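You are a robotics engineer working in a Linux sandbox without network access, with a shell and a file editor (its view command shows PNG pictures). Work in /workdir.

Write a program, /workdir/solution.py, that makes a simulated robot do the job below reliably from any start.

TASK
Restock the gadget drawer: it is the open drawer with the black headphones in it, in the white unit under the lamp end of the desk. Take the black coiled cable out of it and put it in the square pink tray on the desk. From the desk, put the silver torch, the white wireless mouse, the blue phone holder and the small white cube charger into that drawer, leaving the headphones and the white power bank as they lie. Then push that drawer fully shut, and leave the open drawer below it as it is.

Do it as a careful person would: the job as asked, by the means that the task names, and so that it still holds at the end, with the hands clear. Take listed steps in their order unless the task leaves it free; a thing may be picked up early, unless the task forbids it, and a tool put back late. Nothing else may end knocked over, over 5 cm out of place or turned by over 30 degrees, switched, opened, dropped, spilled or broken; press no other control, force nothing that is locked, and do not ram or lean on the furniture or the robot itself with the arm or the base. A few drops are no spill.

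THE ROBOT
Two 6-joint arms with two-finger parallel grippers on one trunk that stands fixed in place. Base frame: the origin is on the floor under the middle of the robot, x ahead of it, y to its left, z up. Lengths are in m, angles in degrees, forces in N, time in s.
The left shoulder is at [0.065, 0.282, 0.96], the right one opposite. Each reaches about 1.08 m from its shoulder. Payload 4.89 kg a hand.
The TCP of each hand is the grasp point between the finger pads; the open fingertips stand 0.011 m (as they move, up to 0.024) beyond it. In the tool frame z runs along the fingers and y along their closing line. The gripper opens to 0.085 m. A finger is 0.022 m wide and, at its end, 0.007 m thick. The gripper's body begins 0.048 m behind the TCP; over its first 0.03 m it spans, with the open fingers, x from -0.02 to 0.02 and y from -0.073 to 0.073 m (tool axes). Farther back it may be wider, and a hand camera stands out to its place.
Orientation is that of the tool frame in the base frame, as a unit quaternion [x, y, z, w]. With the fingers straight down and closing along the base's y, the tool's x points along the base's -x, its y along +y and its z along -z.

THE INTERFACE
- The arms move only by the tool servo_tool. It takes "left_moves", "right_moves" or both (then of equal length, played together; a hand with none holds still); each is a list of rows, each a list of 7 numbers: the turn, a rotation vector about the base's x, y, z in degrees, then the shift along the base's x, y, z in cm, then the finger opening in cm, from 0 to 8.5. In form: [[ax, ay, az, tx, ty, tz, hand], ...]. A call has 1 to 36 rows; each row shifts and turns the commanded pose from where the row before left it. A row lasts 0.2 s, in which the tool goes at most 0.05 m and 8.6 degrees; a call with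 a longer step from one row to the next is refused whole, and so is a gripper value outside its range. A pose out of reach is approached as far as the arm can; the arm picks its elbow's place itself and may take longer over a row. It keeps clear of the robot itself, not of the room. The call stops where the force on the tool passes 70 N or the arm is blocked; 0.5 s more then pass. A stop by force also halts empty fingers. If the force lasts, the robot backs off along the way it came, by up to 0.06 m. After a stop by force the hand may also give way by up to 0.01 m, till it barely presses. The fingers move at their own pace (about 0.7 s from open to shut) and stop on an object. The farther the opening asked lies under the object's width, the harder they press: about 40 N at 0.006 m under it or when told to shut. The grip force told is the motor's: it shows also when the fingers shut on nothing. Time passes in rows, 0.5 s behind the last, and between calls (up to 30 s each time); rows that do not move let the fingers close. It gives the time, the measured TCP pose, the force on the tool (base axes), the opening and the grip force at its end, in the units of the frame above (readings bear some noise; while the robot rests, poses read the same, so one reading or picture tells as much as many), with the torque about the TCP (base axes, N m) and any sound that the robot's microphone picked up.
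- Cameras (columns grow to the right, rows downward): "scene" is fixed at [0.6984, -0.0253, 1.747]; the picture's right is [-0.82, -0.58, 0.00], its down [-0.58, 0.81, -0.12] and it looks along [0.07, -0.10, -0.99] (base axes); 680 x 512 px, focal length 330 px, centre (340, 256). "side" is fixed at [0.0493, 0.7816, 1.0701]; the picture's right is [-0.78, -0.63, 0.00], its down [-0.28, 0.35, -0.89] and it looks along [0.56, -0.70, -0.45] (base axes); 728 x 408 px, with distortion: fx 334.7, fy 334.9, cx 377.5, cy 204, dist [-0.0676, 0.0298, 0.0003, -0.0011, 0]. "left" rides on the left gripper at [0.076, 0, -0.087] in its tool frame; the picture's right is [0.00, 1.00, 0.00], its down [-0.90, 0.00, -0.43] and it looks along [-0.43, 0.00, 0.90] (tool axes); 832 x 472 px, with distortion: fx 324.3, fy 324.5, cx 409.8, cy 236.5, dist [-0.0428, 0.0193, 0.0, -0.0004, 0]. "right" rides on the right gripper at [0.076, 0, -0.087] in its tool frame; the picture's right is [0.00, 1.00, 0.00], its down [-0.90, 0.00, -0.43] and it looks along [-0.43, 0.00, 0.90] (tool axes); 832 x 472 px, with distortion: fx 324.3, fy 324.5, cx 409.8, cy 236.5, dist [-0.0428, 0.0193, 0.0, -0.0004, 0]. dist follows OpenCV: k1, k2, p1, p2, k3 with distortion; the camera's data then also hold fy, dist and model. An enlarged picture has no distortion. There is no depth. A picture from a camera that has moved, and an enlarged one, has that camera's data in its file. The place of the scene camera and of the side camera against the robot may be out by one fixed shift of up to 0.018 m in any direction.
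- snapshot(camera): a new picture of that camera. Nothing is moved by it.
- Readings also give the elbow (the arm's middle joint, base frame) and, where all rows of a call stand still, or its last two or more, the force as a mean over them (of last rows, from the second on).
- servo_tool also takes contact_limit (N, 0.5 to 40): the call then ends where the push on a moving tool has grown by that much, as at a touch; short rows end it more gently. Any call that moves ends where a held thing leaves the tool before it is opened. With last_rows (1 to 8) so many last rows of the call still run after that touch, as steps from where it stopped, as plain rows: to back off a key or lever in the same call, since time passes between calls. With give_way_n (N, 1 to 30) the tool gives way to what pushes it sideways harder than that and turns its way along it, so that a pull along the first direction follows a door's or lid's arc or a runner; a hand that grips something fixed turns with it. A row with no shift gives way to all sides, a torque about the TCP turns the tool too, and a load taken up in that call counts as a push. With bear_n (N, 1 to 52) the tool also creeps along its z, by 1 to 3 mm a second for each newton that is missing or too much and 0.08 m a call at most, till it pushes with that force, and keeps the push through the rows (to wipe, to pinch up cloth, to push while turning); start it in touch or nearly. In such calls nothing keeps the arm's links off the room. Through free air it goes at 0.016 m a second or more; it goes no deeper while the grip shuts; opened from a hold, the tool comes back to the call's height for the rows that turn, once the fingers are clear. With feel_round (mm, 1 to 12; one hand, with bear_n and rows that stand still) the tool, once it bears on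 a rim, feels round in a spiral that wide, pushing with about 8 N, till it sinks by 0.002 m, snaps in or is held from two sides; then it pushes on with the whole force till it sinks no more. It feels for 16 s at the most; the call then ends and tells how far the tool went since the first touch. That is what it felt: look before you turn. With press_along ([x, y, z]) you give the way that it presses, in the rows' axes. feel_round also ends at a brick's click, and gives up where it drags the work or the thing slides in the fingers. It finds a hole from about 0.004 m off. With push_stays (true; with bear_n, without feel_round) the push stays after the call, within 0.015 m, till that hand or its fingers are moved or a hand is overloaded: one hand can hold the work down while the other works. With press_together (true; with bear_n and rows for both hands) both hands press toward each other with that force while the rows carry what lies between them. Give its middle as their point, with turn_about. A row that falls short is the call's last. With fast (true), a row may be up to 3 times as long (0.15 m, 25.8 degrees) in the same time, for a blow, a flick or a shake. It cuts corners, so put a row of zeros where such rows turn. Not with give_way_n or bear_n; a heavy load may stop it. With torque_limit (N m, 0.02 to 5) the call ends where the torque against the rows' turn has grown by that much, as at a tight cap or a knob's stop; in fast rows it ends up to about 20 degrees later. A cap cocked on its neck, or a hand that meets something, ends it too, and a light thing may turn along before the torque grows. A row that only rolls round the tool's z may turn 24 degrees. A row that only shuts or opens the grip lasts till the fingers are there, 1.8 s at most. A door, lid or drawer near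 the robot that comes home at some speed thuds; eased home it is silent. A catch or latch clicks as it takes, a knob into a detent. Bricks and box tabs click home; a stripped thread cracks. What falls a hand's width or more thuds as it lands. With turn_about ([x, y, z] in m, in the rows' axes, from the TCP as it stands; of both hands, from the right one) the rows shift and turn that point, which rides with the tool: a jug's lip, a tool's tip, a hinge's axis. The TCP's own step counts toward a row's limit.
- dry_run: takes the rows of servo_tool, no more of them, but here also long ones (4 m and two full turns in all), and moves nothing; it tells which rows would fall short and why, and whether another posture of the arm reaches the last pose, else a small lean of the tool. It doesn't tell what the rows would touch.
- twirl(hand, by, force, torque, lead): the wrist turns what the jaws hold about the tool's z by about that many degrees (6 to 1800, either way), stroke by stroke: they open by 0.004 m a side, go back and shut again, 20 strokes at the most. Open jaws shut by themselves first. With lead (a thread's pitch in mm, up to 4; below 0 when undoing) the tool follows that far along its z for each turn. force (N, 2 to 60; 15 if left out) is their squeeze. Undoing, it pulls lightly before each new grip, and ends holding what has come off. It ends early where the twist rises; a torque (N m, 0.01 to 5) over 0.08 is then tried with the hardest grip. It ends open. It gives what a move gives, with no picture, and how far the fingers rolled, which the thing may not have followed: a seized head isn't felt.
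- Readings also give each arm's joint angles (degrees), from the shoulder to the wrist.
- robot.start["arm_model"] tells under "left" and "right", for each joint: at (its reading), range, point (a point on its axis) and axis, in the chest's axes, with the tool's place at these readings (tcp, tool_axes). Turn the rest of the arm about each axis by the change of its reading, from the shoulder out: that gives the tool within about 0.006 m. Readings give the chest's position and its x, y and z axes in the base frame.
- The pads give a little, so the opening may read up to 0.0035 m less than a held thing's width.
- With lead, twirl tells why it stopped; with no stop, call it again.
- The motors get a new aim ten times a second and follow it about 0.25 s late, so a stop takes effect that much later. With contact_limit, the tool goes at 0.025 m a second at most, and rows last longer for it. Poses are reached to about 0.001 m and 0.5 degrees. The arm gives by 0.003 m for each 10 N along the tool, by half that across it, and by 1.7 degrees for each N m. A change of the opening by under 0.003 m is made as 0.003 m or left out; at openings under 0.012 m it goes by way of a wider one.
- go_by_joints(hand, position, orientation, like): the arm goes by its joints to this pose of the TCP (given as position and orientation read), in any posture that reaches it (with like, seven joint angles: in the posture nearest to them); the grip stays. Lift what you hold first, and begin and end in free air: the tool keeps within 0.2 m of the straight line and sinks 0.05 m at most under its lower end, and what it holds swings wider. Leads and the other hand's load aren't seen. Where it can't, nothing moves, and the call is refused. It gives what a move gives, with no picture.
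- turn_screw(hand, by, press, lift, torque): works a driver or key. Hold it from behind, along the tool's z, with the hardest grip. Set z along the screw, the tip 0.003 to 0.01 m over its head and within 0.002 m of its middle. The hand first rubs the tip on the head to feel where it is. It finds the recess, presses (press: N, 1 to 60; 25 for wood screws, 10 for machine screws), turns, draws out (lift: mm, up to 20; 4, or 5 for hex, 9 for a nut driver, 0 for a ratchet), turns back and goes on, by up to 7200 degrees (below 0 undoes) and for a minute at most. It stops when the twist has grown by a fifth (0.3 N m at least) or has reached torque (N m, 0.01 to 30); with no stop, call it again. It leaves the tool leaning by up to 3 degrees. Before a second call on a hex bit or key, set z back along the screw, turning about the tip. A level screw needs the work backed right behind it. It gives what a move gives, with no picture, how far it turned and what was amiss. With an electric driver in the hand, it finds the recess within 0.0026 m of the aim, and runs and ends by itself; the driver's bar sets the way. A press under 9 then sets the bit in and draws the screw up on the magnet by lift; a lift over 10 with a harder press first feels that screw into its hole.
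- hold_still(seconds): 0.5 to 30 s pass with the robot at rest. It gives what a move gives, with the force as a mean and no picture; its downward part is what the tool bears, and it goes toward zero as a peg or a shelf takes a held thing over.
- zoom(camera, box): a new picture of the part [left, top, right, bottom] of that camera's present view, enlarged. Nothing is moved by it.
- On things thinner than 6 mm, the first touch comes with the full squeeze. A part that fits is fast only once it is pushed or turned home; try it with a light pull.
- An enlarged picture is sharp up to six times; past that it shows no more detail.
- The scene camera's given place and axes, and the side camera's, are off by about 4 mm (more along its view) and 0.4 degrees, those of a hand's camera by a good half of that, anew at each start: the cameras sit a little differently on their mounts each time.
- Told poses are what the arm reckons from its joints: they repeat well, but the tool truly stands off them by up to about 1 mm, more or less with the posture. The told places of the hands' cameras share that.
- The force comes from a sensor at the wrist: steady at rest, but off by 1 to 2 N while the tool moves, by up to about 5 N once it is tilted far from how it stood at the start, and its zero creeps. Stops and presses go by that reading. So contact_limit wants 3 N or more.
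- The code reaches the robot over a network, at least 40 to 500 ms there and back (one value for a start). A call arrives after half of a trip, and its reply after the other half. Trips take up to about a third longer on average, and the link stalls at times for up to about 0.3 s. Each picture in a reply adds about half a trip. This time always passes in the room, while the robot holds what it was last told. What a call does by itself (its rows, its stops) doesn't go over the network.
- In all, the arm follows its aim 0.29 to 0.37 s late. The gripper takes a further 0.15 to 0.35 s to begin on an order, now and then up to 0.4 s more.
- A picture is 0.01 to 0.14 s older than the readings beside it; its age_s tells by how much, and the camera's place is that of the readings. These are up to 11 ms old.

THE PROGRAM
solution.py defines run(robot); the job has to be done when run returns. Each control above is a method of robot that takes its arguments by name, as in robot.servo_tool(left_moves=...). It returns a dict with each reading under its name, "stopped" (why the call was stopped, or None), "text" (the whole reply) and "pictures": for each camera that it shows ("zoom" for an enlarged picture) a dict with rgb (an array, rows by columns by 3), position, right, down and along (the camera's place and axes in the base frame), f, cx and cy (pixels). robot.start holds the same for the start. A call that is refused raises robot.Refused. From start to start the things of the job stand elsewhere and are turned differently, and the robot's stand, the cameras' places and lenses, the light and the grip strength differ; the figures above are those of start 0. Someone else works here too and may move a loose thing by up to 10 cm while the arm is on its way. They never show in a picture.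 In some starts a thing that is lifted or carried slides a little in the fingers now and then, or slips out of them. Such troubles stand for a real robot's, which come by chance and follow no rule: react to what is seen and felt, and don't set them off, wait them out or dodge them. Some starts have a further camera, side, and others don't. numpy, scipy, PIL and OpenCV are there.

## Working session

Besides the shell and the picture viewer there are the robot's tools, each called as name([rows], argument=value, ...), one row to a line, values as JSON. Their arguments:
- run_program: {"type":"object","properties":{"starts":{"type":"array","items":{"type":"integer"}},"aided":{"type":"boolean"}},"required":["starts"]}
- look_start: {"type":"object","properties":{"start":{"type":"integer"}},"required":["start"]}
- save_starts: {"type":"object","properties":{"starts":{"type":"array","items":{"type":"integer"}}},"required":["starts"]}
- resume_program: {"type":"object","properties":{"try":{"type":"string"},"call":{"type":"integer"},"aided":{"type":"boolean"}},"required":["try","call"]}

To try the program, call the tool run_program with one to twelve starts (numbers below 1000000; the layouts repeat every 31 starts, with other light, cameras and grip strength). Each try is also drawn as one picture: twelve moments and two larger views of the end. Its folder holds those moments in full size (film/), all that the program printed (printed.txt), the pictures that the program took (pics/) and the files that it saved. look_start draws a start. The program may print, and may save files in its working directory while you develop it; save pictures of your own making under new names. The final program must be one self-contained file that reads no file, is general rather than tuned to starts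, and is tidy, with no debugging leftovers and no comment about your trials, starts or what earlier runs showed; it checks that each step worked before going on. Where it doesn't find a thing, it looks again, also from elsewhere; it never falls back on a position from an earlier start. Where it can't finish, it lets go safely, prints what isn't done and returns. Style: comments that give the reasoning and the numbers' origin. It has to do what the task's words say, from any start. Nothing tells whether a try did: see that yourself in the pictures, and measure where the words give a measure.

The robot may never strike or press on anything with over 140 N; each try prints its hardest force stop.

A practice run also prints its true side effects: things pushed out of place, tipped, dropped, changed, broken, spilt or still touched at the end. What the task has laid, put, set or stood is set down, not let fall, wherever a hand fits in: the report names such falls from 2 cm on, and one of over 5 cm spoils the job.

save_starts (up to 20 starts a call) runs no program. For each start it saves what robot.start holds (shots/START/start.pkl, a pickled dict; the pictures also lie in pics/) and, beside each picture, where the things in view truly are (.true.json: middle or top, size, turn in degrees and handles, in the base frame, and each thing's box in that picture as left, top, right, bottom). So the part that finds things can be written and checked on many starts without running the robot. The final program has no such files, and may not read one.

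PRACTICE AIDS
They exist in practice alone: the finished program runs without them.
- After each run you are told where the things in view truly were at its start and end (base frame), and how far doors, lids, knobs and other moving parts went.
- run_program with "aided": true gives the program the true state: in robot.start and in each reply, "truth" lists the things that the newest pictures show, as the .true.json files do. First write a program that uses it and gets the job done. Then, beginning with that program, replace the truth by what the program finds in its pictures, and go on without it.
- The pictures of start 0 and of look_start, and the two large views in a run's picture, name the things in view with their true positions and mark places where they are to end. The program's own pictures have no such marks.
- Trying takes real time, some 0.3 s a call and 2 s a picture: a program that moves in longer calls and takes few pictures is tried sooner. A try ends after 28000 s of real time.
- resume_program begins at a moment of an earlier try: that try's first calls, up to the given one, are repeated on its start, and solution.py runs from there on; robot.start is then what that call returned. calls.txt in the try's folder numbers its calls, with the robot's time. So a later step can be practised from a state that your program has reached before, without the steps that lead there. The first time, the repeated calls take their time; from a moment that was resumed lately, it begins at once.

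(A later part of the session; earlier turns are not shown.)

```bash
cd /workdir; cat dev/p1_core.py dev/p2a.py
```

```text
import itertools
from dataclasses import dataclass, field

import cv2
import numpy as np
from scipy.spatial.transform import Rotation

# ----------------------------------------------------------------------------------------------
# Sizes of the furniture, in metres. Where it stands is found in the pictures at every start.
# The drawer's frame has its origin in the middle of the front's outer face, x into the unit.
# ----------------------------------------------------------------------------------------------
DESK_Z = 0.734
DRAWER_Z = 0.287              # the drawer's floor
WALL_Z = 0.412                # top of its side walls
FRONT_Z = 0.430               # top of its front, beside the grip notch
FRONT_THICK = 0.016
INNER_HALF, OUTER_HALF, FRONT_HALF = 0.145, 0.157, 0.159
OVERHANG = 0.012              # of the desk's edge over the fronts of shut drawers
TRAY_HALF = np.array([0.075, 0.065])
TRAY_HEIGHT, TRAY_WALL, TRAY_FLOOR = 0.030, 0.004, 0.004


class Stuck(Exception):
    """A step cannot be done from the present state."""


class Lost(Stuck):
    """A thing is seen nowhere."""


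# ----------------------------------------------------------------------------------------------
# Geometry. A pose is (x, y, z of the surface under the thing, yaw); a stance of a hand is
# (x, y, z, yaw, pitch, roll) with zero angles for fingers down and the camera on the robot's
# side. Pitch turns about the closing line, so it keeps both pads flat on an upright side.
# ----------------------------------------------------------------------------------------------
FINGERS_DOWN = np.diag([-1.0, 1.0, -1.0])


def wrap(angle, period=360.0):
    return (angle + period / 2) % period - period / 2


def turned(xy, yaw):
    c, s = np.cos(np.radians(yaw)), np.sin(np.radians(yaw))
    xy = np.asarray(xy, float)
    return np.stack([c * xy[..., 0] - s * xy[..., 1], s * xy[..., 0] + c * xy[..., 1]], -1)


def to_world(pose, xy):
    pose = np.asarray(pose, float)
    return pose[..., :2] + turned(xy, pose[..., 3])


def to_local(pose, xy):
    return turned(np.asarray(xy, float)[..., :2] - pose[:2], -pose[3])


def at_height(xy, z):
    xy = np.asarray(xy, float)
    return np.concatenate([xy, np.broadcast_to(z, xy.shape[:-1])[..., None]], -1)


def rectangle(x0, x1, y0, y1):
    return np.array([[x0, y0], [x1, y0], [x1, y1], [x0, y1]], float)


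def circle(x, y, radius, count=16):
    return np.array([x, y]) + turned([radius, 0.0], np.arange(count) * 360.0 / count)


def along_outline(corners, spacing):
    """Evenly spaced points round a polygon."""
    closed = np.vstack([corners, corners[:1]])
    length = np.r_[0, np.cumsum(np.linalg.norm(np.diff(closed, axis=0), axis=1))]
    at = np.linspace(0, length[-1], max(8, int(length[-1] / spacing)), endpoint=False)
    return np.stack([np.interp(at, length, column) for column in closed.T], -1)


def grid(*ranges):
    return np.stack(np.meshgrid(*ranges, indexing="ij"), -1).reshape(-1, len(ranges))


def in_parts(function, rows, most=1500):
    """Applies a function to a long array part by part, which keeps its work small in memory."""
    return np.concatenate([function(part) for part in np.array_split(rows, 1 + len(rows) // most)])


def tool_axes(stance):
    angles = np.asarray(stance, float)[..., 3:] * [1, -1, 1]
    matrices = Rotation.from_euler("ZYX", angles.reshape(-1, 3), degrees=True).as_matrix()
    return (matrices @ FINGERS_DOWN).reshape(angles.shape[:-1] + (3, 3))


def raised(stance, by):
    return stance + np.array([0, 0, by, 0, 0, 0])


def backed(stance, by):
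    """The stance drawn back along the fingers."""
    stance = np.array(stance, float)
    stance[..., :3] -= np.asarray(by)[..., None] * tool_axes(stance)[..., 2]
    return stance


def tip_reach(opening):
    """How far the fingertips stand beyond the TCP: they swing forward on their links."""
    return np.interp(opening, [0, 0.035, 0.06, 0.085], [0.024, 0.023, 0.019, 0.011])


def hand_balls(opening):
    """The hand's outer shape as rows of x, y, z, radius in the tool frame."""
    tip, half = tip_reach(opening), opening / 2
    link_y, link_z = 0.061 + 0.15 * opening, -0.058 - 0.25 * opening
    balls = []
    for side in (-1, 1):
        for x in (-0.011, 0.0, 0.011):
            balls += [[x, side * half, tip, 0], [x, side * (half + 0.007), tip, 0],
                      [x, side * (half + 0.013), tip - 0.006, 0]]
        for x in (-0.017, 0.0, 0.017):
            balls += [[x, side * (half + 0.032), tip - 0.043, 0], [x, side * link_y, link_z, 0]]
        # The camera stands out on one side of the gripper, a socket on the other.
        balls += [[x, side * 0.015, z, 0] for x, z in
                  [(0.066, -0.095), (0.089, -0.083), (0.101, -0.104), (-0.053, -0.084),
                   (0.02, -0.048), (-0.02, -0.048), (0.04, -0.078), (-0.04, -0.078)]]
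    balls += [[0, 0, z, 0.04] for z in (-0.118, -0.15, -0.18, -0.21, -0.25, -0.28)]
    return np.array(balls)


# ----------------------------------------------------------------------------------------------
# The things. Outlines are in each thing's own frame, x along its length.
# ----------------------------------------------------------------------------------------------
@dataclass
class Hold:
    """One way to take a thing: the point between the pads and the hand's yaw on the thing."""
    point: tuple
    turn: float
    width: float
    cost: float = 0.0


@dataclass
class Thing:
    title: str
    outline: np.ndarray
    height: float
    holds: list = field(default_factory=list)
    slot: tuple = None        # where it is best laid, along the drawer, in the drawer's frame
    most_roll: float = 0.0    # of the hand, with the upper fingertip still low on its side


COIL_X, COIL_OUTER, COIL_INNER = -0.020, 0.0355, 0.0255
CABLE, TORCH, MOUSE, HOLDER, CHARGER = "cable", "torch", "mouse", "holder", "charger"
TRAY, HEADPHONES, POWER_BANK, MUG, BOTTLE = "tray", "headphones", "power bank", "mug", "bottle"
GADGETS = (TORCH, MOUSE, HOLDER, CHARGER)
BYSTANDERS = (HEADPHONES, POWER_BANK, MUG, BOTTLE)       # only to be kept clear of


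def mirrored(half_outline):
    """A whole outline, anticlockwise, from its left half listed from back to front."""
    half_outline = np.array(half_outline, float)
    return np.vstack([half_outline * [1, -1], half_outline[::-1]])


THINGS = {
    # The coil is pinched by its wall, one finger inside: that needs little room in a corner.
    CABLE: Thing("black coiled cable",
                 np.vstack([circle(COIL_X, 0, COIL_OUTER + 0.002)[2:-1],
                            [[0.067, -0.018], [0.067, 0.019]]]), 0.014,
                 [Hold((*(turned([0.030, 0], at) + [COIL_X, 0]), 0.008), at + 90, 0.013,
                       0.3 * abs(at) / 90 + 0.5 * (abs(at) == 60))
                  for at in (60, 90, 120, 150, 180, -150, -120, -90, -60)]),
    TORCH: Thing("silver torch",
                 mirrored([[-0.084, 0.015], [0.022, 0.015], [0.048, 0.022], [0.084, 0.022]]), 0.044,
                 [Hold((0, 0, 0.022), 0, 0.030), Hold((-0.015, 0, 0.022), 0, 0.030, 1.5),
                  Hold((-0.035, 0, 0.022), 0, 0.030, 6.0)],
                 (0.125, 0.066), 21),
    MOUSE: Thing("white wireless mouse",
                 mirrored([[-0.053, 0.010], [-0.042, 0.024], [-0.020, 0.032], [0.036, 0.029],
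                           [0.053, 0.017]]), 0.035,
                 [Hold((x, 0, 0.015), 0, 0.060, cost) for x, cost in [(-0.004, 0), (0.010, 2),
                                                                      (0.024, 5), (-0.018, 4)]],
                 (0.238, 0.0), 14),
    HOLDER: Thing("blue phone holder",
                  mirrored([[-0.0295, 0.009], [-0.017, 0.023], [0.017, 0.023], [0.0295, 0.009]]),
                  0.023,
                  [Hold((0, 0, 0.012), 0, 0.046), Hold((0, 0, 0.012), 90, 0.059, 0.6)],
                  (0.125, 0.004), 14),
    CHARGER: Thing("small white cube charger",
                   mirrored([[-0.0225, 0.007], [-0.0075, 0.014], [0.0225, 0.014]]), 0.026,
                   [Hold((0.0075, 0, 0.013), 0, 0.028), Hold((0, 0, 0.013), 90, 0.045, 2.5)],
                   (0.235, -0.075), 14),
    TRAY: Thing("pink tray", rectangle(-1, 1, -1, 1) * TRAY_HALF, TRAY_HEIGHT),
    HEADPHONES: Thing("black headphones",
                      mirrored([[0.0, 0.0], [0.0, 0.048], [-0.092, 0.048], [-0.092, 0.083],
                                [0.04, 0.083], [0.092, 0.03]]), 0.075),
    POWER_BANK: Thing("white power bank", rectangle(-0.070, 0.070, -0.034, 0.034), 0.017),
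    MUG: Thing("mug", circle(0, 0, 0.048), 0.097),
    BOTTLE: Thing("bottle", circle(0, 0, 0.040), 0.217),
}


# ----------------------------------------------------------------------------------------------
# Free space
# ----------------------------------------------------------------------------------------------
class HeightMap:
    """The room as seen from above: every cell is solid up to its height.

    Whatever is clear at one height is then clear above it too, so a hand that fits at the
    bottom of a vertical move fits all the way.
    """
    CELL = 0.002
    ORIGIN = np.array([0.1, -0.9])
    SHAPE = (650, 800)

    def __init__(self):
        self.height = np.full(self.SHAPE, DRAWER_Z, np.float32)      # no hand goes any lower
        self.levels = self.distances = None

    def cells(self, xy):
        index = np.rint((xy[..., :2] - self.ORIGIN) / self.CELL).astype(int)
        return tuple(np.clip(index[..., k], 0, self.SHAPE[k] - 1) for k in (0, 1))

    def add_mask(self, mask, top):
        self.height[mask] = np.maximum(self.height[mask], top)

    def add(self, pose, outline, top):
        corners = (to_world(pose, outline) - self.ORIGIN)[:, ::-1] / self.CELL
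        mask = np.zeros(self.SHAPE, np.uint8)
        cv2.fillPoly(mask, [np.rint(corners * 16).astype(np.int32)], 1, shift=4)
        self.add_mask(mask > 0, top)

    def clearance(self, points):
        """Sideways distance from each point to the nearest solid that reaches its height."""
        if self.levels is None:
            self.levels = np.unique(self.height)
            # In half cells, as bytes; the last layer is for points over everything.
            self.distances = np.full((len(self.levels) + 1, *self.SHAPE), 255, np.uint8)
            for layer, level in zip(self.distances, self.levels):
                cells = cv2.distanceTransform((self.height < level).astype(np.uint8), cv2.DIST_L2, 5)
                layer[:] = cv2.convertScaleAbs(cells.clip(0, 200), alpha=2)
        level = np.searchsorted(self.levels, points[..., 2])
        return self.distances[(level, *self.cells(points))] * (self.CELL / 2)


# ----------------------------------------------------------------------------------------------
# One arm: its reach, and how it is moved
# ----------------------------------------------------------------------------------------------
class Arm:
    def __init__(self, name, link):
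        self.name, self.link = name, link
        self.opening = 0.085
        model = link.robot.start["arm_model"][name]
        point, axis = np.array(model["point"]), np.array(model["axis"])
        across = axis[1]

        def in_plane(a, b):
            return np.linalg.norm(np.cross(a - b, across))

        self.shoulder = point[0] + link.robot.start["chest position"]
        self.upper, self.fore = in_plane(point[3], point[1]), in_plane(point[4], point[3])
        self.offset = (point[6] - point[0]) @ across
        self.wrist = abs((point[6] - point[5]) @ axis[5])
        self.tool = abs((np.array(model["tcp"]) - point[5]) @ axis[6])

    def reading(self, key):
        return self.link.state[f"{self.name}_{key}"]

    @property
    def stance(self):
        axes = Rotation.from_quat(self.reading("orientation")).as_matrix()
        angles = Rotation.from_matrix(axes @ FINGERS_DOWN).as_euler("ZYX", degrees=True)
        return self.unwound(np.r_[self.reading("position"), angles * [1, -1, 1]])

    def posture(self, stances):
        """Solves the arm, elbow up as it starts, for an array of stances.

        Returns a cost that grows toward the end of its reach (infinite beyond it or a joint's
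        range), balls round its wrist and forearm, and its heading.
        """
        axes = tool_axes(stances)
        fingers = axes[..., 2]
        centre = stances[..., :3] - self.tool * fingers
        x, y, _ = np.moveaxis(centre - self.shoulder, -1, 0)
        heading = np.arctan2(y, x) - np.arcsin(np.clip(self.offset / np.hypot(x, y), -1, 1))
        out = np.stack([np.cos(heading), np.sin(heading), 0 * heading], -1)
        across = np.cross([0, 0, 1], out)
        link = np.cross(fingers, across)
        link /= np.linalg.norm(link, axis=-1, keepdims=True)
        knuckle = centre - self.wrist * link
        wrist = knuckle - self.offset * across
        radial, rise = ((wrist - self.shoulder) * out).sum(-1), wrist[..., 2] - self.shoulder[2]
        cos_bend = ((radial ** 2 + rise ** 2 - self.upper ** 2 - self.fore ** 2)
                    / (2 * self.upper * self.fore))
        bend = np.arccos(np.clip(cos_bend, -1, 1))
        lift = np.arctan2(radial, rise) - np.arctan2(self.fore * np.sin(bend),
                                                     self.upper + self.fore * np.cos(bend))
        elbow = self.shoulder + self.upper * (np.sin(lift)[..., None] * out
                                              + np.cos(lift)[..., None] * [0, 0, 1])
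        flex = lift + bend + np.arctan2(link[..., 2], (link * out).sum(-1))
        spin = np.arccos(np.clip(-(axes[..., 0] * link).sum(-1), -1, 1))
        lift, bend, flex, spin = np.degrees([lift, bend, flex, spin])
        balls = np.stack([(centre + knuckle) / 2, knuckle, (knuckle + wrist) / 2, wrist,
                          0.75 * wrist + 0.25 * elbow, (wrist + elbow) / 2, elbow], -2)
        # The limits keep some degrees off the ends of the joints' ranges, and the wrist off the
        # plate that the arms stand on.
        at_plate = ((balls[..., 0] < np.interp(balls[..., 2], [0.64, 0.70], [0.16, 0.235]))
                    & (abs(balls[..., 2] - 0.78) < 0.135))
        fits = ((bend > 11) & (bend < 158) & (lift < 109) & (flex < 255) & (spin < 168)
                & ~at_plate[..., :4].any(-1))
        cost = (np.maximum(0, 32 - bend) / 10) ** 2 + (np.maximum(0, spin - 100) / 60) ** 2
        return np.where(fits, cost, np.inf), balls, np.degrees(heading)

    def unwound(self, stance):
        """The same stance with the yaw that the last joint reaches without passing its stop."""
        heading = self.posture(stance)[2]
        stance = stance.copy()
        stance[..., 3] = heading + wrap(stance[..., 3] - heading)
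        return stance

    def within_reach(self, stance):
        """The stance, drawn toward the shoulder if need be, so that the arm is not at full stretch."""
        inward = np.r_[self.shoulder[:2] - stance[:2], np.zeros(4)]
        stances = stance + np.linspace(0, 0.15, 16)[:, None] * inward
        return stances[np.argmax(self.posture(stances)[0] < 1.5)]
< truncated lines 325-444 >
...* x + y * y
        bulge = 1 + r2 * (k1 + r2 * (k2 + r2 * k3)) + 2 * (p1 * y + p2 * x)
        pixels = np.stack([x * bulge + p2 * r2, y * bulge + p1 * r2], -1) * self.focal + self.centre
        return pixels.astype(np.float32)

    def calibrate(self, picture):
        """Takes a picture of the open fingers. The brightest of a few has nothing dark behind them."""
        if len(self.samples) == 3:
            return
        self.samples.append(picture["rgb"].mean(2, dtype=np.float32))
        grey = blurred(np.max(self.samples, 0), 1.0)
        points = both_sides(np.vstack([np.linspace(a, b, 10) + side * 0.0005 * normal
                                       for side in (1, -1) for a, b, normal in self.PAD_EDGES]))

        def contrast(shifts):
            where = self.pixels((points - self.MOUNT - shifts[:, None]) @ self.AXES.T)
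            values = cv2.remap(grey, where, None, cv2.INTER_LINEAR).reshape(len(shifts), 2, 2, -1)
            return np.sqrt(np.maximum(0, values[:, :, 0] - values[:, :, 1])).mean((1, 2))

        self.shift = np.zeros(3)
        for steps in (np.arange(-10, 11) * 0.0008, np.arange(-4, 5) * 0.0002):
            shifts = self.shift + grid(steps, steps, steps)
            self.shift = shifts[in_parts(contrast, shifts, 500).argmax()]

    def unhidden(self, shape, opening):
        """Mask of the pixels that the hand itself leaves free."""
        tip, half = tip_reach(opening), opening / 2
        pad = grid([-0.013, 0.009], [half + 0.001, half + 0.009], [tip + 0.002, tip - 0.036])
        back = grid([-0.010, 0.008], [half + 0.005, half + 0.017], [tip - 0.012, tip - 0.04])
        joint = grid([-0.019, 0.016], [half + 0.002, half + 0.028], [tip - 0.044])
        root = grid([-0.019, 0.016], [0.008, 0.066 + 0.15 * opening], [-0.062 - 0.25 * opening])
        palm = grid([-0.018, 0.018], [0, 0.04], [-0.052, -0.06])
        mask = np.ones(shape, np.uint8)
        for part, side in itertools.product((pad, back, np.vstack([joint, root]), palm), (1, -1)):
            corners = self.pixels((part * [1, side, 1] - self.MOUNT - self.shift) @ self.AXES.T)
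            cv2.fillConvexPoly(mask, cv2.convexHull(corners.astype(np.int32)), 0)
        return cv2.erode(mask, np.ones((7, 7)))


class View:
    """One picture of a hand's camera."""

    def __init__(self, camera, picture, opening):
        self.camera, self.told_position = camera, picture["position"]
        self.axes = np.array([picture[key] for key in ("right", "down", "along")])
        rgb = picture["rgb"].astype(np.float32)
        self.unhidden = camera.unhidden(rgb.shape[:2], opening)
        # Desk and drawer are white, and fill much of every picture: they give the exposure and
        # the colour cast.
        pixels = rgb[::4, ::4][self.unhidden[::4, ::4] > 0]
        pale = (np.ptp(pixels, axis=1) < 0.16 * pixels.max(1)) & (pixels.min(1) > 90)
        pixels = pixels[pale] if pale.sum() > 200 else pixels
        unclipped = pixels[pixels.max(1) <= max(250, np.percentile(pixels.max(1), 10))]
        cast = np.median(unclipped / unclipped.mean(1, keepdims=True).clip(1), axis=0)
        balanced = rgb / (cast * np.median(pixels)).astype(np.float32)
        # Where the picture is burnt out its colour means nothing.
        burnt = ramp(rgb.min(2, keepdims=True), 228, 245)
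        balanced += burnt * (balanced.mean(2, keepdims=True) - balanced)
        self.rgb = blurred(balanced, 0.6).astype(np.float16)

    @property
    def position(self):
        return self.told_position + self.camera.AXES @ self.camera.shift @ self.axes

    def project(self, points):
        return self.camera.pixels((points - self.position) @ self.axes.T)

    def hide(self, name, pose):
        """Leaves out of the picture from now on what a thing covers."""
        outline = to_world(pose, THINGS[name].outline * 1.1)
        corners = np.vstack([at_height(outline, pose[2] + z) for z in (0, THINGS[name].height)])
        hull = cv2.convexHull(self.project(corners).astype(np.int32))
        cv2.fillConvexPoly(self.unhidden, hull, 0)


def slope(layer, sigma, faint):
    """Direction of rise at edges, about 1 long wherever the rise is well over faint.

    White things on white have no strong edges, so any clear one counts in full. The part of a
    rise that is much wider than sigma is taken off: that is the soft shadow round every thing.
    """
    band = blurred(layer, sigma) - 0.9 * blurred(layer, 3 * sigma)
    rise = (cv2.Sobel(band, -1, 1, 0) + 1j * cv2.Sobel(band, -1, 0, 1)) * (sigma / 8)
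    size = abs(rise)
    around = cv2.dilate(size, np.ones((1 + 2 * int(2 * sigma),) * 2))
    return rise * size / (around ** 2 + faint ** 2)


def features(rgb, soft):
    """Named maps of a picture in which white is about 1. Their values stay within -1 and 1."""
    def softened(layer):
        return blurred(layer, 2) if soft else layer

    grey = rgb.mean(2)
    yield "seen", np.ones_like(grey)
    brighter = slope(grey, 1.2, 0.004)
    yield "brighter", slope(grey, 2.4, 0.004) if soft else brighter
    yield "warmer", slope(rgb[..., 0] - rgb[..., 2], 2.4 if soft else 1.2, 0.008)
    yield "busy", softened(ramp(cv2.dilate(abs(brighter), np.ones((3, 3))), 0.4, 0.8))
    # With its angle doubled, a slope no longer tells the bright side from the dark.
    doubled = (brighter ** 2 / (abs(brighter) + 0.05))[..., None].view(np.float32)
    yield "edge", blurred(doubled, 2.6 if soft else 0.6).view(np.complex64)[..., 0]
    band = blurred(grey, 1.5) - blurred(grey, 7)
    yield "glow", softened(np.clip(band / (np.sqrt(blurred(band * band, 6)) + 0.008), -1, 1))
    # Thin lines are what a closing or an opening takes out of the picture.
    closed = cv2.morphologyEx(grey, cv2.MORPH_CLOSE, np.ones((9, 9)))
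    yield "seam", softened(blurred(ramp(1 - grey / (closed + 0.01), 0.06, 0.25), 0.7))
    closed = cv2.morphologyEx(grey, cv2.MORPH_CLOSE, np.ones((5, 5)))
    yield "groove", softened(blurred(ramp(closed - grey, 0.02, 0.07), 0.7))
    opened = cv2.morphologyEx(grey, cv2.MORPH_OPEN, np.ones((5, 5)))
    yield "glint", softened(blurred(ramp(grey - opened, 0.012, 0.05), 0.7))
    red, green, blue = cv2.split(blurred(rgb, 0.8))
    top = np.maximum(np.maximum(red, green), blue)
    scale = top + 0.1
    colourful = (top - np.minimum(np.minimum(red, green), blue)) / scale
    yield "dark", softened(ramp(top, 0.62, 0.42))
    yield "tint", softened(ramp(colourful, 0.09, 0.17))
    yield "gaudy", softened(ramp(colourful, 0.35, 0.45))
    yield "blue", softened(ramp((blue - red) / scale, 0.2, 0.35))
    yield "pink", softened(ramp((red - green) / scale, 0.07, 0.16))
    yield "rose", softened(ramp((np.minimum(red, blue) - green) / scale, 0.015, 0.045))
    yield "green", softened(ramp((green - np.maximum(red, blue)) / scale, 0.06, 0.16))


class Sheet:
    """A view laid flat on a level plane, a pixel to the millimetre, as maps of what is seen.

    A soft sheet has blurred maps of half that fineness, in which a rough search in steps of some
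    millimetres still finds things. Maps are kept as bytes: a whole desk has many pixels.
    """
    ZERO, ONE = 128, 120
    OPPOSITE = {"darker": "brighter", "cooler": "warmer"}

    def __init__(self, view, z, low, high, soft=False):
        self.z, self.corner, self.soft = z, as_complex(low), soft
        self.nadir, self.altitude = as_complex(view.position), np.float32(view.position[2] - z)
        self.pixel = 0.002 if soft else 0.001
        xs, ys = (np.arange(a, b, 0.001) for a, b in zip(low, high))
        where = in_parts(lambda some: view.project(
            np.stack(np.broadcast_arrays(xs, some[:, None], z), -1)), ys, 100)
        rgb = cv2.remap(view.rgb.astype(np.float32), where, None, cv2.INTER_LINEAR,
                        borderMode=cv2.BORDER_REPLICATE)
        self.seen = cv2.erode(cv2.remap(view.unhidden, where, None, cv2.INTER_NEAREST),
                              np.ones((5, 5), np.uint8))
        self.maps = {}
        for name, layer in features(rgb, soft):
            self.keep(name, layer)

    def keep(self, name, layer):
        thin = (slice(None, None, 1 + self.soft),) * 2
        channels = (layer[thin] * self.seen[thin])[..., None].view(np.float32)
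        self.maps[name] = cv2.convertScaleAbs(channels, alpha=self.ONE, beta=self.ZERO)

    def read(self, name, places):
        """A map's values at a table of places, given from the point under the camera."""
        if name in self.OPPOSITE:
            return -self.read(self.OPPOSITE[name], places)
        where = ((places + (self.nadir - self.corner)) * (1 / self.pixel)).astype(np.complex64)
        values = cv2.remap(self.maps[name], where[..., None].view(np.float32), None,
                           cv2.INTER_LINEAR, borderValue=(self.ZERO,) * 4)
        values = (values - np.float32(self.ZERO)) * (1 / self.ONE)
        return values.view(np.complex64)[..., 0] if values.ndim == 3 else values

    def mean_near(self, name, side, places):
        """A map's mean in squares round some places."""
        if (name, side) not in self.maps:
            self.maps[name, side] = cv2.blur(self.maps[name], (int(side / self.pixel),) * 2)
        padded = np.pad(places, (0, -len(places) % 100)).reshape(-1, 100)     # for cv2.remap
        return self.read((name, side), padded).ravel()[:len(places)]

    def vote(self, places):
        """How much this view counts at some places: near views count most."""
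        places = places - self.nadir
        distance = abs(places) ** 2 + self.altitude ** 2
        return (0.02 + self.mean_near("seen", 0.04, places)) / distance ** 2

    def cover(self, layer, outline, height):
        """Paints into a layer what an upright thing covers."""
        zooms = np.array([[1], [self.altitude / (self.altitude - height)]])
        places = (as_complex(outline) - self.nadir) * zooms + self.nadir - self.corner
        pixels = np.c_[places.real.ravel(), places.imag.ravel()] / self.pixel
        cv2.fillConvexPoly(layer, cv2.convexHull(pixels.astype(np.int32)), 1)


def dotted(corners, spacing):
    """Points along a line, and the normals on its right: outward, if it runs anticlockwise."""
    corners = as_complex(corners)
    sides = np.diff(corners)
    ends = np.cumsum(abs(sides))
    count = max(2, round(ends[-1] / spacing))
    at = (np.arange(count, dtype=np.float32) + 0.5) / count * ends[-1]
    side = np.searchsorted(ends, at)
    direction = sides[side] / abs(sides[side])
    return corners[1:][side] - (ends[side] - at) * direction, -1j * direction


class Rim:
    """Lines of a thing's silhouette, and how the picture changes in crossing them inward.

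    Its profile lists (inset, height) pairs; the camera sees whichever stands out farthest.
    """

    def __init__(self, lines, profile, change, weight, spacing=0.005):
        self.points, self.normals = np.hstack([dotted(corners, spacing) for corners in lines])
        self.profile, self.change, self.weight = np.array(profile, np.float32), change, weight

    def rate(self, sheet, at, turn, lift):
        thin = slice(None, None, 2 if sheet.soft and len(self.points) > 16 else 1)
        normal, foot = self.normals[thin] * turn, at + self.points[thin] * turn
        out = (foot * normal.conj()).real
        rim = farthest = None
        for inset, height in self.profile:
            zoom = sheet.altitude / (sheet.altitude - height - lift)
            layer, reach = (foot - inset * normal) * zoom, (out - inset) * zoom
            rim = layer if rim is None else np.where(reach > farthest, layer, rim)
            farthest = reach if farthest is None else np.maximum(reach, farthest)
        inward = normal ** 2 if self.change == "edge" else -normal
        rating = (sheet.read(self.change, rim) * inward.conj()).real
        return rating.mean(1), sheet.read("seen", rim).mean(1)


class Marks:
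    """Points on or beside a thing, as x, y, height, where a map should be high, or low."""

    def __init__(self, points, colour, weight):
        points = np.array(points, np.float32)
        self.points, self.heights = as_complex(points), points[:, 2]
        self.colour, self.weight = colour, weight

    def rate(self, sheet, at, turn, lift):
        places = (at + self.points * turn) * (sheet.altitude / (sheet.altitude - self.heights - lift))
        return sheet.read(self.colour, places).mean(1), sheet.read("seen", places).mean(1)


def likeness(parts, sheets, poses):
    """How well a thing in each of the poses explains the sheets, from about 0 to 1."""
    poses = np.asarray(poses, np.float32).reshape(-1, 4)
    centres, turns = as_complex(poses), np.exp(1j * np.radians(poses[:, 3]))
    votes = np.array([sheet.vote(centres) for sheet in sheets])
    votes /= votes.max(0)
    sums = np.zeros((len(parts), 2, len(poses)), np.float32)
    for sheet, vote in zip(sheets, votes):
        chosen = np.flatnonzero(vote > (0.7 if sheet.soft else 0.25))
        if len(chosen):
            where = (centres[chosen, None] - sheet.nadir, turns[chosen, None],
                     poses[chosen, 2:3] - np.float32(sheet.z))
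            for total, part in zip(sums, parts):
                total[:, chosen] += vote[chosen] * np.array(part.rate(sheet, *where))
    # What is hidden speaks neither for nor against a pose, as long as most of it is seen.
    return np.array([part.weight for part in parts]) @ (sums[:, 0] / np.maximum(sums[:, 1], 0.7))


def refined(parts, sheets, pose, size):
    """Climbs from a pose to the best one near it. Size is how far the thing's ends stand out."""
    for step, count in ((0.0015, 4), (0.001, 1), (0.0005, 2)):
        steps = np.arange(-count, count + 1) * step
        moves = grid(steps, steps, [0], np.degrees(steps / size))
        for _ in range(3):
            ratings = likeness(parts, sheets, pose + moves)
            pose = pose + moves[ratings.argmax()]
            if abs(moves[ratings.argmax()] / moves.max(0).clip(1e-9)).max() < 1:
                break
    return pose, ratings.max()


def rough_fits(parts, sheets, poses, size, period=360.0, most=6, doubt=lambda poses: 0.0):
    """The likeliest few of the poses that are unlike each other.

    Most poses lie on the bare desk, so after each part of the looks the worse half is dropped.
    """
    ratings = np.zeros(len(poses), np.float32)
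    for part in parts:
        ratings += in_parts(lambda some: likeness([part], sheets, some), poses, 8000)
        kept = np.sort(np.argsort(-ratings)[:max(8000, len(poses) // 2)])
        poses, ratings = poses[kept], ratings[kept]
    ratings -= in_parts(lambda some: doubt(some) + np.zeros(len(some)), poses)
    fits = []
    for _ in range(most):
        fits.append(poses[ratings.argmax()].astype(float).round(5))
        ratings[(np.linalg.norm(poses[:, :2] - fits[-1][:2], axis=1) < 0.01)
                & (abs(wrap(poses[:, 3] - fits[-1][3], period)) < np.degrees(0.014 / size))] = -9
    return fits
```

```bash
cd /workdir; cat dev/p2b.py dev/p2c.py
```

```text
def line(corners, spacing=0.004):
    """Points along a line of (x, y, height) corners."""
    corners = np.array(corners, float)
    length = np.r_[0, np.cumsum(np.linalg.norm(np.diff(corners, axis=0), axis=1))]
    at = np.linspace(0, length[-1], 2 + int(length[-1] / spacing))
    return np.stack([np.interp(at, length, column) for column in corners.T], -1)


def both_sides(points):
    return np.vstack([points, np.array(points) * [1, -1, 1]])


def loop(corners):
    return [np.vstack([corners, corners[:1]])]


def flanks(left):
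    """The two sides of a thing, from the left one listed from back to front."""
    return np.split(mirrored(left), 2)


def upright(low, high):
    return [(0, low), (0, high)]


def round_bar(radius, axis):
    return [(radius * (1 - np.cos(a)), axis + radius * np.sin(a)) for a in np.radians([-35, 0, 35])]


@dataclass
class Looks:
    """How a thing appears. The hint (map, side of a square, least mean) limits the search."""
    parts: list
    hint: tuple
    least: float              # likeness from which it counts as seen
    period: float = 360.0     # it looks the same after this turn


MOUSE_BASE = mirrored([[-0.053, 0.006], [-0.048, 0.018], [-0.042, 0.024], [-0.030, 0.030], [-0.015, 0.032],
                       [0.006, 0.030], [0.030, 0.029], [0.042, 0.026], [0.050, 0.019], [0.053, 0.008]])
MOUSE_SHELL = both_sides(line([(-0.034, 0.005, 0.030), (-0.018, 0.010, 0.034), (0.0, 0.014, 0.031),
                               (0.040, 0.014, 0.019)], 0.01))
TORCH_BODY = flanks([(-0.078, 0.0148), (0.020, 0.0148)])
TORCH_HEAD = flanks([(0.024, 0.015), (0.044, 0.022), (0.078, 0.022)])
TORCH_BACK = [(-0.075, 0, 0.030), (-0.045, 0, 0.031), (-0.015, 0, 0.033), (0.024, 0, 0.036), (0.038, 0, 0.041)]
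CHARGER_BODY = loop(rectangle(-0.008, 0.022, -0.014, 0.014))
CHARGER_TOP = grid([-0.002, 0.016], [-0.008, 0.008], [0.026])
LOOKS = {
    CABLE: Looks([
        Rim(loop(circle(COIL_X, 0, COIL_OUTER, 32)), upright(0.003, 0.011), "darker", 0.3, 0.007),
        Rim(loop(circle(COIL_X, 0, COIL_INNER, 32)[::-1]), upright(0.003, 0.011), "darker", 0.25, 0.007),
        Rim(loop(rectangle(0.031, 0.055, 0.0055, 0.0175)) + loop(rectangle(0.031, 0.055, -0.0165, -0.0085)),
            upright(0.002, 0.008), "darker", 0.3, 0.006),
        Marks(at_height(circle(COIL_X, 0, 0.030, 8), 0.008), "dark", 0.1),
        Marks(grid([0.037, 0.049], [0.0115, -0.0125], [0.006]), "dark", 0.15)],
        ("dark", 0.04, 0.06), 0.33),
    # Silver on a glaring desk may be the brighter or the darker. The grooves round the torch's
    # head show in any light, and unlike the button however it has rolled.
    TORCH: Looks([
        Rim(TORCH_BODY, round_bar(0.0148, 0.0175), "edge", 0.15, 0.008),
        Rim(TORCH_HEAD, round_bar(0.02, 0.022), "edge", 0.25, 0.008),
        Rim(TORCH_HEAD, round_bar(0.02, 0.022), "brighter", 0.15, 0.008),
        Rim([[(-0.081, 0.008), (-0.081, -0.008)]], upright(0.004, 0.027), "edge", 0.15),
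        Rim([[(0.080, -0.01), (0.080, 0.01)]], upright(0.004, 0.043), "edge", 0.1),
        Rim([[(x, -0.011), (x, 0.011)] for x in (0.048, 0.053, 0.059, 0.064)], [(0, 0.042)], "edge", 0.15, 0.007),
        Marks(both_sides([(x, y, z) for x in (0.050, 0.056, 0.062) for y, z in [(0.004, 0.044), (0.012, 0.041)]]), "groove", 0.3),
        Marks(both_sides(line([(-0.075, 0.017, 0.016), (0.02, 0.017, 0.02)], 0.02)), "glow", -0.15),
        Rim(loop(rectangle(-0.003, 0.016, -0.001, 0.010)), [(0, 0.035)], "darker", 0.1),
        Marks(grid([0.002, 0.011], [0.002, 0.007], [0.035]), "dark", 0.1),
        Marks(TORCH_BACK, "tint", -0.5),
        Marks(TORCH_BACK, "dark", -0.2)],
        ("busy", 0.04, 0.1), 0.34),
    MOUSE: Looks([
        Rim(loop(MOUSE_BASE), [(0, 0.004), (0, 0.010), (0.006, 0.022)], "brighter", 0.2, 0.007),
        Marks(both_sides(np.vstack([
            line([(-0.034, 0.0255, 0.020), (-0.018, 0.0285, 0.023), (0.007, 0.026, 0.022)], 0.008),
            line([(-0.043, 0.003, 0.022), (-0.041, 0.010, 0.022), (-0.030, 0.020, 0.026)], 0.008),
            line([(0.013, 0.0225, 0.024), (0.036, 0.022, 0.018)], 0.008)])), "seam", 0.4),
        Marks(both_sides(line([(-0.005, 0.001, 0.034), (0.0, 0.0045, 0.034), (0.018, 0.0065, 0.030),
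                               (0.036, 0.0055, 0.022)], 0.008)), "seam", 0.25),
        Marks([(0.004, 0, 0.034), (0.010, 0, 0.032), (0.023, 0, 0.030), (0.032, 0, 0.026),
               (0.040, 0, 0.021), (0.048, 0, 0.016)], "seam", 0.25),
        Marks(MOUSE_SHELL, "seam", -0.6),
        Marks(MOUSE_SHELL, "dark", -1.0),
        Marks(MOUSE_SHELL[::3], "tint", -0.6)],
        ("seam", 0.04, 0.08), 0.36),
    HOLDER: Looks([Rim(loop(THINGS[HOLDER].outline), upright(0, 0.023), "cooler", 0.7),
                   Marks(grid([-0.018, 0, 0.018], [-0.012, 0.012], [0.012]), "blue", 0.3)],
                  ("blue", 0.02, 0.4), 0.3, 180),
    # Prongs that point away are hidden behind the bright body, so brightness there speaks for them.
    CHARGER: Looks([
        Rim(CHARGER_BODY, upright(0.002, 0.024), "brighter", 0.6, 0.003),
        Rim(CHARGER_BODY, upright(0.002, 0.024), "edge", 0.3, 0.003),
        Marks(grid([-0.015, -0.018, -0.021], [-0.0063, 0.0063], [0.014]), "glint", 0.35),
        Marks(grid([-0.015, -0.018, -0.021], [0], [0.014]), "glint", -0.1),
        Marks(grid([-0.013, -0.017], [0], [0.013]), "glow", 0.05),
        Marks(at_height(along_outline(rectangle(-0.013, 0.027, -0.019, 0.019), 0.012), 0.012), "glow", -0.1),
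        Marks(CHARGER_TOP, "tint", -0.5),
        Marks(CHARGER_TOP, "dark", -0.5),
        Marks(CHARGER_TOP, "seam", -0.2)],
        ("busy", 0.05, 0.05), 0.34),
    TRAY: Looks([Rim(loop(THINGS[TRAY].outline), [(0.004, 0), (0, TRAY_HEIGHT)], "warmer", 0.8, 0.008),
                 Marks(at_height(along_outline(THINGS[TRAY].outline * 0.85, 0.04), 0.015), "pink", 0.2)],
                ("pink", 0.11, 0.5), 0.4, 180),
    POWER_BANK: Looks([
        Rim(loop(THINGS[POWER_BANK].outline), upright(0.003, 0.013), "brighter", 0.5, 0.007),
        Marks(at_height(along_outline(rectangle(-0.072, 0.072, -0.036, 0.036), 0.012), 0.006), "glow", -0.4),
        Marks(at_height(along_outline(rectangle(-0.065, 0.065, -0.029, 0.029), 0.02), 0.015), "glow", 0.2),
        Marks(grid([-0.03, 0, 0.03], [-0.02, 0.02], [0.016]), "busy", -0.3)],
        ("seen", 0.09, 0.3), 0.4, 180),
    HEADPHONES: Looks([
        Rim(flanks([(-0.085, 0.081), (-0.025, 0.083)]), upright(0.02, 0.055), "darker", 0.25, 0.01),
        Rim([side[::-1] for side in flanks([(-0.085, 0.050), (-0.025, 0.051)])], upright(0.015, 0.06), "darker", 0.25, 0.01),
        Rim([[(-0.092, 0.072), (-0.092, 0.054)], [(-0.092, -0.054), (-0.092, -0.072)]], round_bar(0.036, 0.036), "darker", 0.15),
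        Marks(both_sides(grid([-0.075, -0.035], [0.066], [0.04])), "dark", 0.2),
        Marks(both_sides([(0.0, 0.074, 0.036), (0.045, 0.052, 0.036), (0.07, 0.015, 0.036)]), "dark", 0.2),
        Marks(grid([-0.07, -0.03], [-0.02, 0.02], [0.03]), "dark", -0.4)],
        ("dark", 0.16, 0.12), 0.4),
    # These two are round, and only ever seen from the robot's side.
    MUG: Looks([Rim([circle(0, 0, 0.039)[3:14]], [(0.008, 0), (0, 0.095)], "warmer", 0.6),
                Marks(grid([-0.03], [-0.015, 0.015], [0.01, 0.045, 0.08]), "rose", 0.4)],
               ("rose", 0.05, 0.5), 0.4, 1),
    BOTTLE: Looks([Marks(at_height(circle(0, 0, 0.032, 24)[8:17], 0.072), "green", 1.0),
                   Marks(at_height(circle(0, 0, 0.032, 24)[9:16], 0.056), "green", -0.5)],
                  ("green", 0.08, 0.01), 0.3, 1),
}
# The furniture is whiter and cooler than the brown floor beside it.
DRAWER_LOOKS = [
    part for change in ("brighter", "cooler") for part in (
        Rim(flanks([(0.02, OUTER_HALF), (0.26, OUTER_HALF)]), [(0, WALL_Z - DRAWER_Z)], change, 0.3, 0.02),
        Rim(flanks([(-0.07, OUTER_HALF), (-0.01, OUTER_HALF)]), [(0, WALL_Z - DRAWER_Z)], change, -0.15, 0.015),
        Rim([[(0, 0.15), (0, 0.08)], [(0, -0.08), (0, -0.15)]], [(0, 0.138)], change, 0.2, 0.01))]
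DESK_LOOKS = [Rim([[(0, -0.25), (0, -0.6)]], upright(-0.03, 0), change, 0.5, 0.01) for change in ("brighter", "cooler")]
SHUT_LOOKS = [Rim([[(0, 0.13), (0, -0.13)]], [(0, -0.007)], "brighter", 1.0)]


# ----------------------------------------------------------------------------------------------
# Finding things
# ----------------------------------------------------------------------------------------------
STEP = 0.004                  # of the rough search; the soft maps forgive half of it
MOVED = 0.12                  # how far round its last place a thing is sought: 10 cm and a margin
SURE = 0.12                   # likeness over the least that it takes to see a thing in a new place
LEAD = 0.15                   # a likeness from afar that is worth a closer look; bare desk has 0.1
# The plainest things come first: what they explain is not taken for a white thing later.
ON_DESK = (TRAY, MUG, BOTTLE, HOLDER, MOUSE, CABLE, TORCH, CHARGER)
IN_DRAWER = (HEADPHONES, POWER_BANK, CABLE, HOLDER, MOUSE, TORCH, CHARGER)


def size_of(name):
    return np.linalg.norm(THINGS[name].outline, axis=1).max()


def sheets_round(views, pose, reach, soft=False):
    """Sheets of the surface round a pose, from those views that are near enough to count."""
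    distances = [np.linalg.norm(view.position - pose[:3]) for view in views]
    return [Sheet(view, pose[2], pose[:2] - reach, pose[:2] + reach, soft)
            for view, distance in zip(views, distances) if distance < 1.6 * min(distances)]


def fit_near(name, views, pose):
    """The fit of a thing nearest to a pose, and its likeness."""
    reach = size_of(name) + 0.05 + min(THINGS[name].height, 0.1)
    return refined(LOOKS[name].parts, sheets_round(views, pose, reach), pose, size_of(name))


def apart(name, pose, other):
    """The farthest that a point of the thing lies from where it would in the other pose."""
    turn = np.radians(wrap(pose[3] - other[3], LOOKS[name].period))
    return np.linalg.norm(pose[:3] - other[:3]) + abs(turn) * size_of(name)


class Eyes:
    """Takes pictures, and keeps the room up to date with them."""

    def __init__(self, link, room):
        self.link, self.room = link, room
        self.cameras = {}
        self.misses = []          # names of things that were sought in vain
        self.mistakes = []        # (name, pose) where a thing turned out not to be

    def look(self, arm):
        picture = self.link.robot.snapshot(camera=arm.name)["pictures"][arm.name]
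        camera = self.cameras.setdefault(arm.name, Camera(picture))
        opening = arm.reading("gripper_width")
        if opening > 0.083:
            camera.calibrate(picture)
        return View(camera, picture, opening)

    # The furniture --------------------------------------------------------------------------
    def find_furniture(self, views):
        """Seeks an open drawer anywhere in the left arm's reach, then the desk's edge behind it."""
        area = WALL_Z, (0.05, -0.3), (0.9, 0.8)
        poses = grid(np.arange(0.15, 0.6, 0.005), np.arange(-0.05, 0.55, 0.005), [DRAWER_Z],
                     np.arange(-12, 12.1, 1.5))
        starts = rough_fits(DRAWER_LOOKS, [Sheet(view, *area, True) for view in views], poses, 0.25, most=12)
        sheets = [Sheet(view, *area) for view in views]
        drawer, rating = max((refined(DRAWER_LOOKS, sheets, start, 0.25) for start in starts),
                             key=lambda fit: fit[1])
        poses = np.array([np.r_[to_world(drawer, [x, 0]), DESK_Z, drawer[3]]
                          for x in np.arange(0.2, 0.5, 0.001)])
        ratings = likeness(DESK_LOOKS, sheets_round(views, poses[150] - [0, 0.4, 0, 0], 0.35), poses)
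        if min(rating, ratings.max()) < 0.3:
            return False
        self.room.drawer, self.room.desk = drawer, poses[ratings.argmax()]
        return True

    def drawer_gap(self, view):
        """How far the lower edge of the drawer's front is seen to stand out from the unit."""
        gaps = np.arange(-0.02, 0.3, 0.001)
        poses = np.array([np.r_[to_world(self.room.desk, [OVERHANG - gap, 0]), self.room.drawer[2:]]
                          for gap in gaps])
        return gaps[likeness(SHUT_LOOKS, sheets_round([view], poses[150], 0.25), poses).argmax()]

    # One thing ------------------------------------------------------------------------------
    def doubt(self, name):
        """Rates poses down that reach into other things, proved wrong, or are far from the last."""
        last = self.room.poses.get(name)
        world = self.room.heights(name, clutter=False)
        outline = along_outline(THINGS[name].outline, 0.02)
        points = np.vstack([0.85 * outline, 0.4 * outline[::2]])

        def rate(poses):
            under = world.height[world.cells(to_world(poses[:, None], points))]
            total = 0.6 * (abs(under - poses[:, 2:3]) > 0.006).mean(1)
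            if last is not None:
                total += 0.08 * (np.linalg.norm(poses[:, :3] - last[:3], axis=1) > 0.025)
            for thing, pose in self.mistakes:
                total += 0.15 * (thing == name) * (np.linalg.norm(poses[:, :3] - pose[:3], axis=1) < 0.02)
            return total

        return rate

    def find(self, name, views, sheets, places):
        """The likeliest poses of a thing near any of the places, with their likeness, best first."""
        looks, size, z = LOOKS[name], size_of(name), sheets[0].z
        colour, side, least = looks.hint
        promise = 0
        for sheet in sheets:
            zoom = sheet.altitude / (sheet.altitude - THINGS[name].height / 2)
            hint = sheet.mean_near(colour, side, (as_complex(places) - sheet.nadir) * zoom)
            promise += sheet.vote(as_complex(places)) * (hint - least)
        places = places[promise > 0]
        if not len(places):
            return [(None, 0.0)]
        turns = np.linspace(0, looks.period, 1 + int(np.radians(looks.period) * size / 0.009), False)
        poses = np.empty((len(places), len(turns), 4), np.float32)
        poses[..., :2], poses[..., 2], poses[..., 3] = places[:, None], z, turns
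        doubt, fits = self.doubt(name), []
        for start in rough_fits(looks.parts, sheets, poses.reshape(-1, 4), size, looks.period, doubt=doubt):
            start[2] = z if name == TRAY else self.room.floor_at(start)
            pose, rating = fit_near(name, views, start)
            fits.append((pose, rating - doubt(pose[None])[0]))
        return sorted(fits, key=lambda fit: -fit[1])

    def find_near(self, name, view, pose):
        steps = np.arange(-MOVED, MOVED, STEP)
        centre = np.r_[pose[:2], DESK_Z if pose[2] > WALL_Z else DRAWER_Z]
        sheets = sheets_round([view], centre, MOVED + 0.13, soft=True)
        return self.find(name, [view], sheets, pose[:2] + grid(steps, steps))[0]

    def fit_at(self, name, view, pose):
        """The fit nearest to a pose, its likeness, and the share of the thing that is in sight."""
        outline = at_height(to_world(pose, THINGS[name].outline), pose[2] + THINGS[name].height / 2)
        in_sight = cv2.remap(view.unhidden, view.project(outline[None]), None, cv2.INTER_NEAREST)
        return (*fit_near(name, [view], pose), in_sight.mean())

    def least(self, name):
        """The likeness asked of a thing. Each time that it is missed, a little less will do."""
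        return LOOKS[name].least - 0.04 * min(self.misses.count(name), 3)

    def note(self, name, pose, rating, margin=0.0):
        """Believes a fit if it is good enough, and says whether it was."""
        good = rating >= self.least(name) + margin
        if good:
            self.room.poses[name] = pose
        return good

    def forget(self, name, mistaken=False):
        pose = self.room.poses.pop(name, None)
        self.room.set_down.discard(name)
        if mistaken and pose is not None:
            self.mistakes.append((name, pose))

    def update(self, name, view):
        """Finds a thing anew in a close picture. It may have been moved since the last one."""
        if not self.note(name, *self.find_near(name, view, self.room.poses[name])):
            self.forget(name)
        self.refresh(view, name)

    def inspect(self, name, view, lead):
        if not self.note(name, *self.find_near(name, view, lead), SURE):
            self.mistakes.append((name, lead))

    def still_there(self, name, view):
        pose, rating, _ = self.fit_at(name, view, self.room.poses[name])
        return rating > 0.8 * self.least(name) and apart(name, pose, self.room.poses[name]) < 0.01

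    def confirm(self, name, view):
        """Looks at a thing that was set down. A white one may be lost in the glare of a white floor."""
        self.refresh(view, name)
        pose = self.room.poses[name]
        fit, rating = fit_near(name, [view], pose)
        other, better = self.find_near(name, view, pose)
        if better > max(rating, self.least(name)) + SURE:
            fit, rating = other, better
        if not self.note(name, fit, rating) and name not in (TORCH, CHARGER):
            self.forget(name)

    def update_held(self, held, stance, view):
        """The cable turns a little in the fingers, and has only millimetres to spare in the tray."""
        pose = held.pose_at(stance)
        if held.name == CABLE:
            # It can only turn about the pinch; without that limit one plug passes for the other.
            play = np.arange(-2, 3) * 0.001
            slips = grid(play, play, [0], np.arange(-18, 19), [0], [0])
            poses = held.pose_at(stance + slips)
            ratings = likeness(LOOKS[CABLE].parts, sheets_round([view], pose, 0.13), poses)
            held.pose, held.stance = poses[np.argmax(ratings - 0.0003 * slips[:, 3] ** 2)], stance
        view.hide(held.name, pose)
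        self.refresh(view)

    # All things -----------------------------------------------------------------------------
    def refresh(self, view, skip=None):
        """Notes which of the things close under the camera have clearly been moved."""
        for name, pose in list(self.room.poses.items()):
            offset = view.position - pose[:3]
            if name in (skip, MUG, BOTTLE) or not np.hypot(*offset[:2]) / 1.2 < offset[2] < 0.45:
                continue
            fit, rating, in_sight = self.fit_at(name, view, pose)
            if in_sight < 0.6:
                continue
            if rating < LOOKS[name].least + SURE:
                other, better = self.find_near(name, view, pose)
                if better > rating + 2 * SURE:
                    fit, rating = other, better
            if apart(name, fit, pose) > max(0.012 if in_sight > 0.9 else 0.03, size_of(name) / 5):
                self.note(name, fit, rating, SURE)

    def survey(self, views, names, frame, x_range, y_range):
        """Seeks things all over a part of a surface. Returns leads to those not surely seen."""
        corners = to_world(frame, rectangle(*x_range, *y_range))
        sheets = [Sheet(view, frame[2], corners.min(0) - 0.08, corners.max(0) + 0.14, soft=True)
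                  for view in views]
        places = to_world(frame, grid(np.arange(*x_range, STEP), np.arange(*y_range, STEP)))
        leads = []
        for name in names:
            fits = self.find(name, views, sheets, places)
            if name in BYSTANDERS:
                self.note(name, *fits[0])
            elif not self.note(name, *fits[0], SURE):
                poses = [pose for pose, rating in fits if rating > LEAD]
                leads += [(name, pose) for k, pose in enumerate(poses)
                          if all(np.linalg.norm((pose - other)[:2]) > 0.06 for other in poses[:k])]
        return leads

    def survey_drawer(self, views, names):
        room = self.room
        sheet = Sheet(views[0], WALL_Z, room.drawer[:2] - 0.25, room.drawer[:2] + 0.35)
        drawer, rating = refined(DRAWER_LOOKS, [sheet], room.drawer, 0.25)
        if rating > 0.4:
            room.drawer = drawer
        depth = to_local(room.drawer, room.desk)[0]
        return self.survey(views, [name for name in IN_DRAWER if name in names], room.drawer,
                           (0.025, depth), (-0.135, 0.135))

    def survey_desk(self, views, names):
        """Covers the desk as far as the arms reach."""
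        return self.survey(views, [name for name in ON_DESK if name in names], self.room.desk,
                           (-0.01, 0.37), (-0.95, 0.19))

    def mark_clutter(self, views):
        """Whatever else on the desk is not plain white."""
        cells = HeightMap.ORIGIN + HeightMap.CELL * np.indices(HeightMap.SHAPE).transpose(1, 2, 0)
        x, y = np.moveaxis(to_local(self.room.desk, cells), -1, 0)
        chosen = (x > 0.012) & (x < 0.45) & (y > -1.0) & (y < 0.175)
        cells = cells[chosen]
        places = as_complex(cells)
        votes = marks = 1e-6
        for view in views:
            sheet = Sheet(view, DESK_Z, cells.min(0) - 0.03, cells.max(0) + 0.03)
            covered = np.zeros_like(sheet.seen)
            for name, pose in self.room.poses.items():
                if pose[2] >= DESK_Z:
                    sheet.cover(covered, to_world(pose, THINGS[name].outline), THINGS[name].height)
            free = np.float32(1) - cv2.dilate(covered, np.ones((15, 15)))
            odd = np.max([sheet.maps[name] for name in ("dark", "gaudy", "rose", "blue", "green", "busy")], 0)
            sheet.keep("free", free)
            sheet.keep("odd", free * (odd - np.float32(sheet.ZERO)) / sheet.ONE)
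            lifted = (places - sheet.nadir) * sheet.altitude / (sheet.altitude - 0.008)
            votes += sheet.vote(places) * sheet.mean_near("free", 0.003, lifted)
            marks += sheet.vote(places) * sheet.mean_near("odd", 0.003, lifted)
        mask = np.zeros(HeightMap.SHAPE, np.uint8)
        mask[chosen] = marks > 0.6 * votes + 1e-5
        # Closing fills a white pen between its edges; opening drops the mere outline of a flat mat.
        for operation, cells in ((cv2.MORPH_CLOSE, 11), (cv2.MORPH_OPEN, 7)):
            mask = cv2.morphologyEx(mask, operation, cv2.getStructuringElement(cv2.MORPH_ELLIPSE, (cells, cells)))
        self.room.clutter = mask > 0
```

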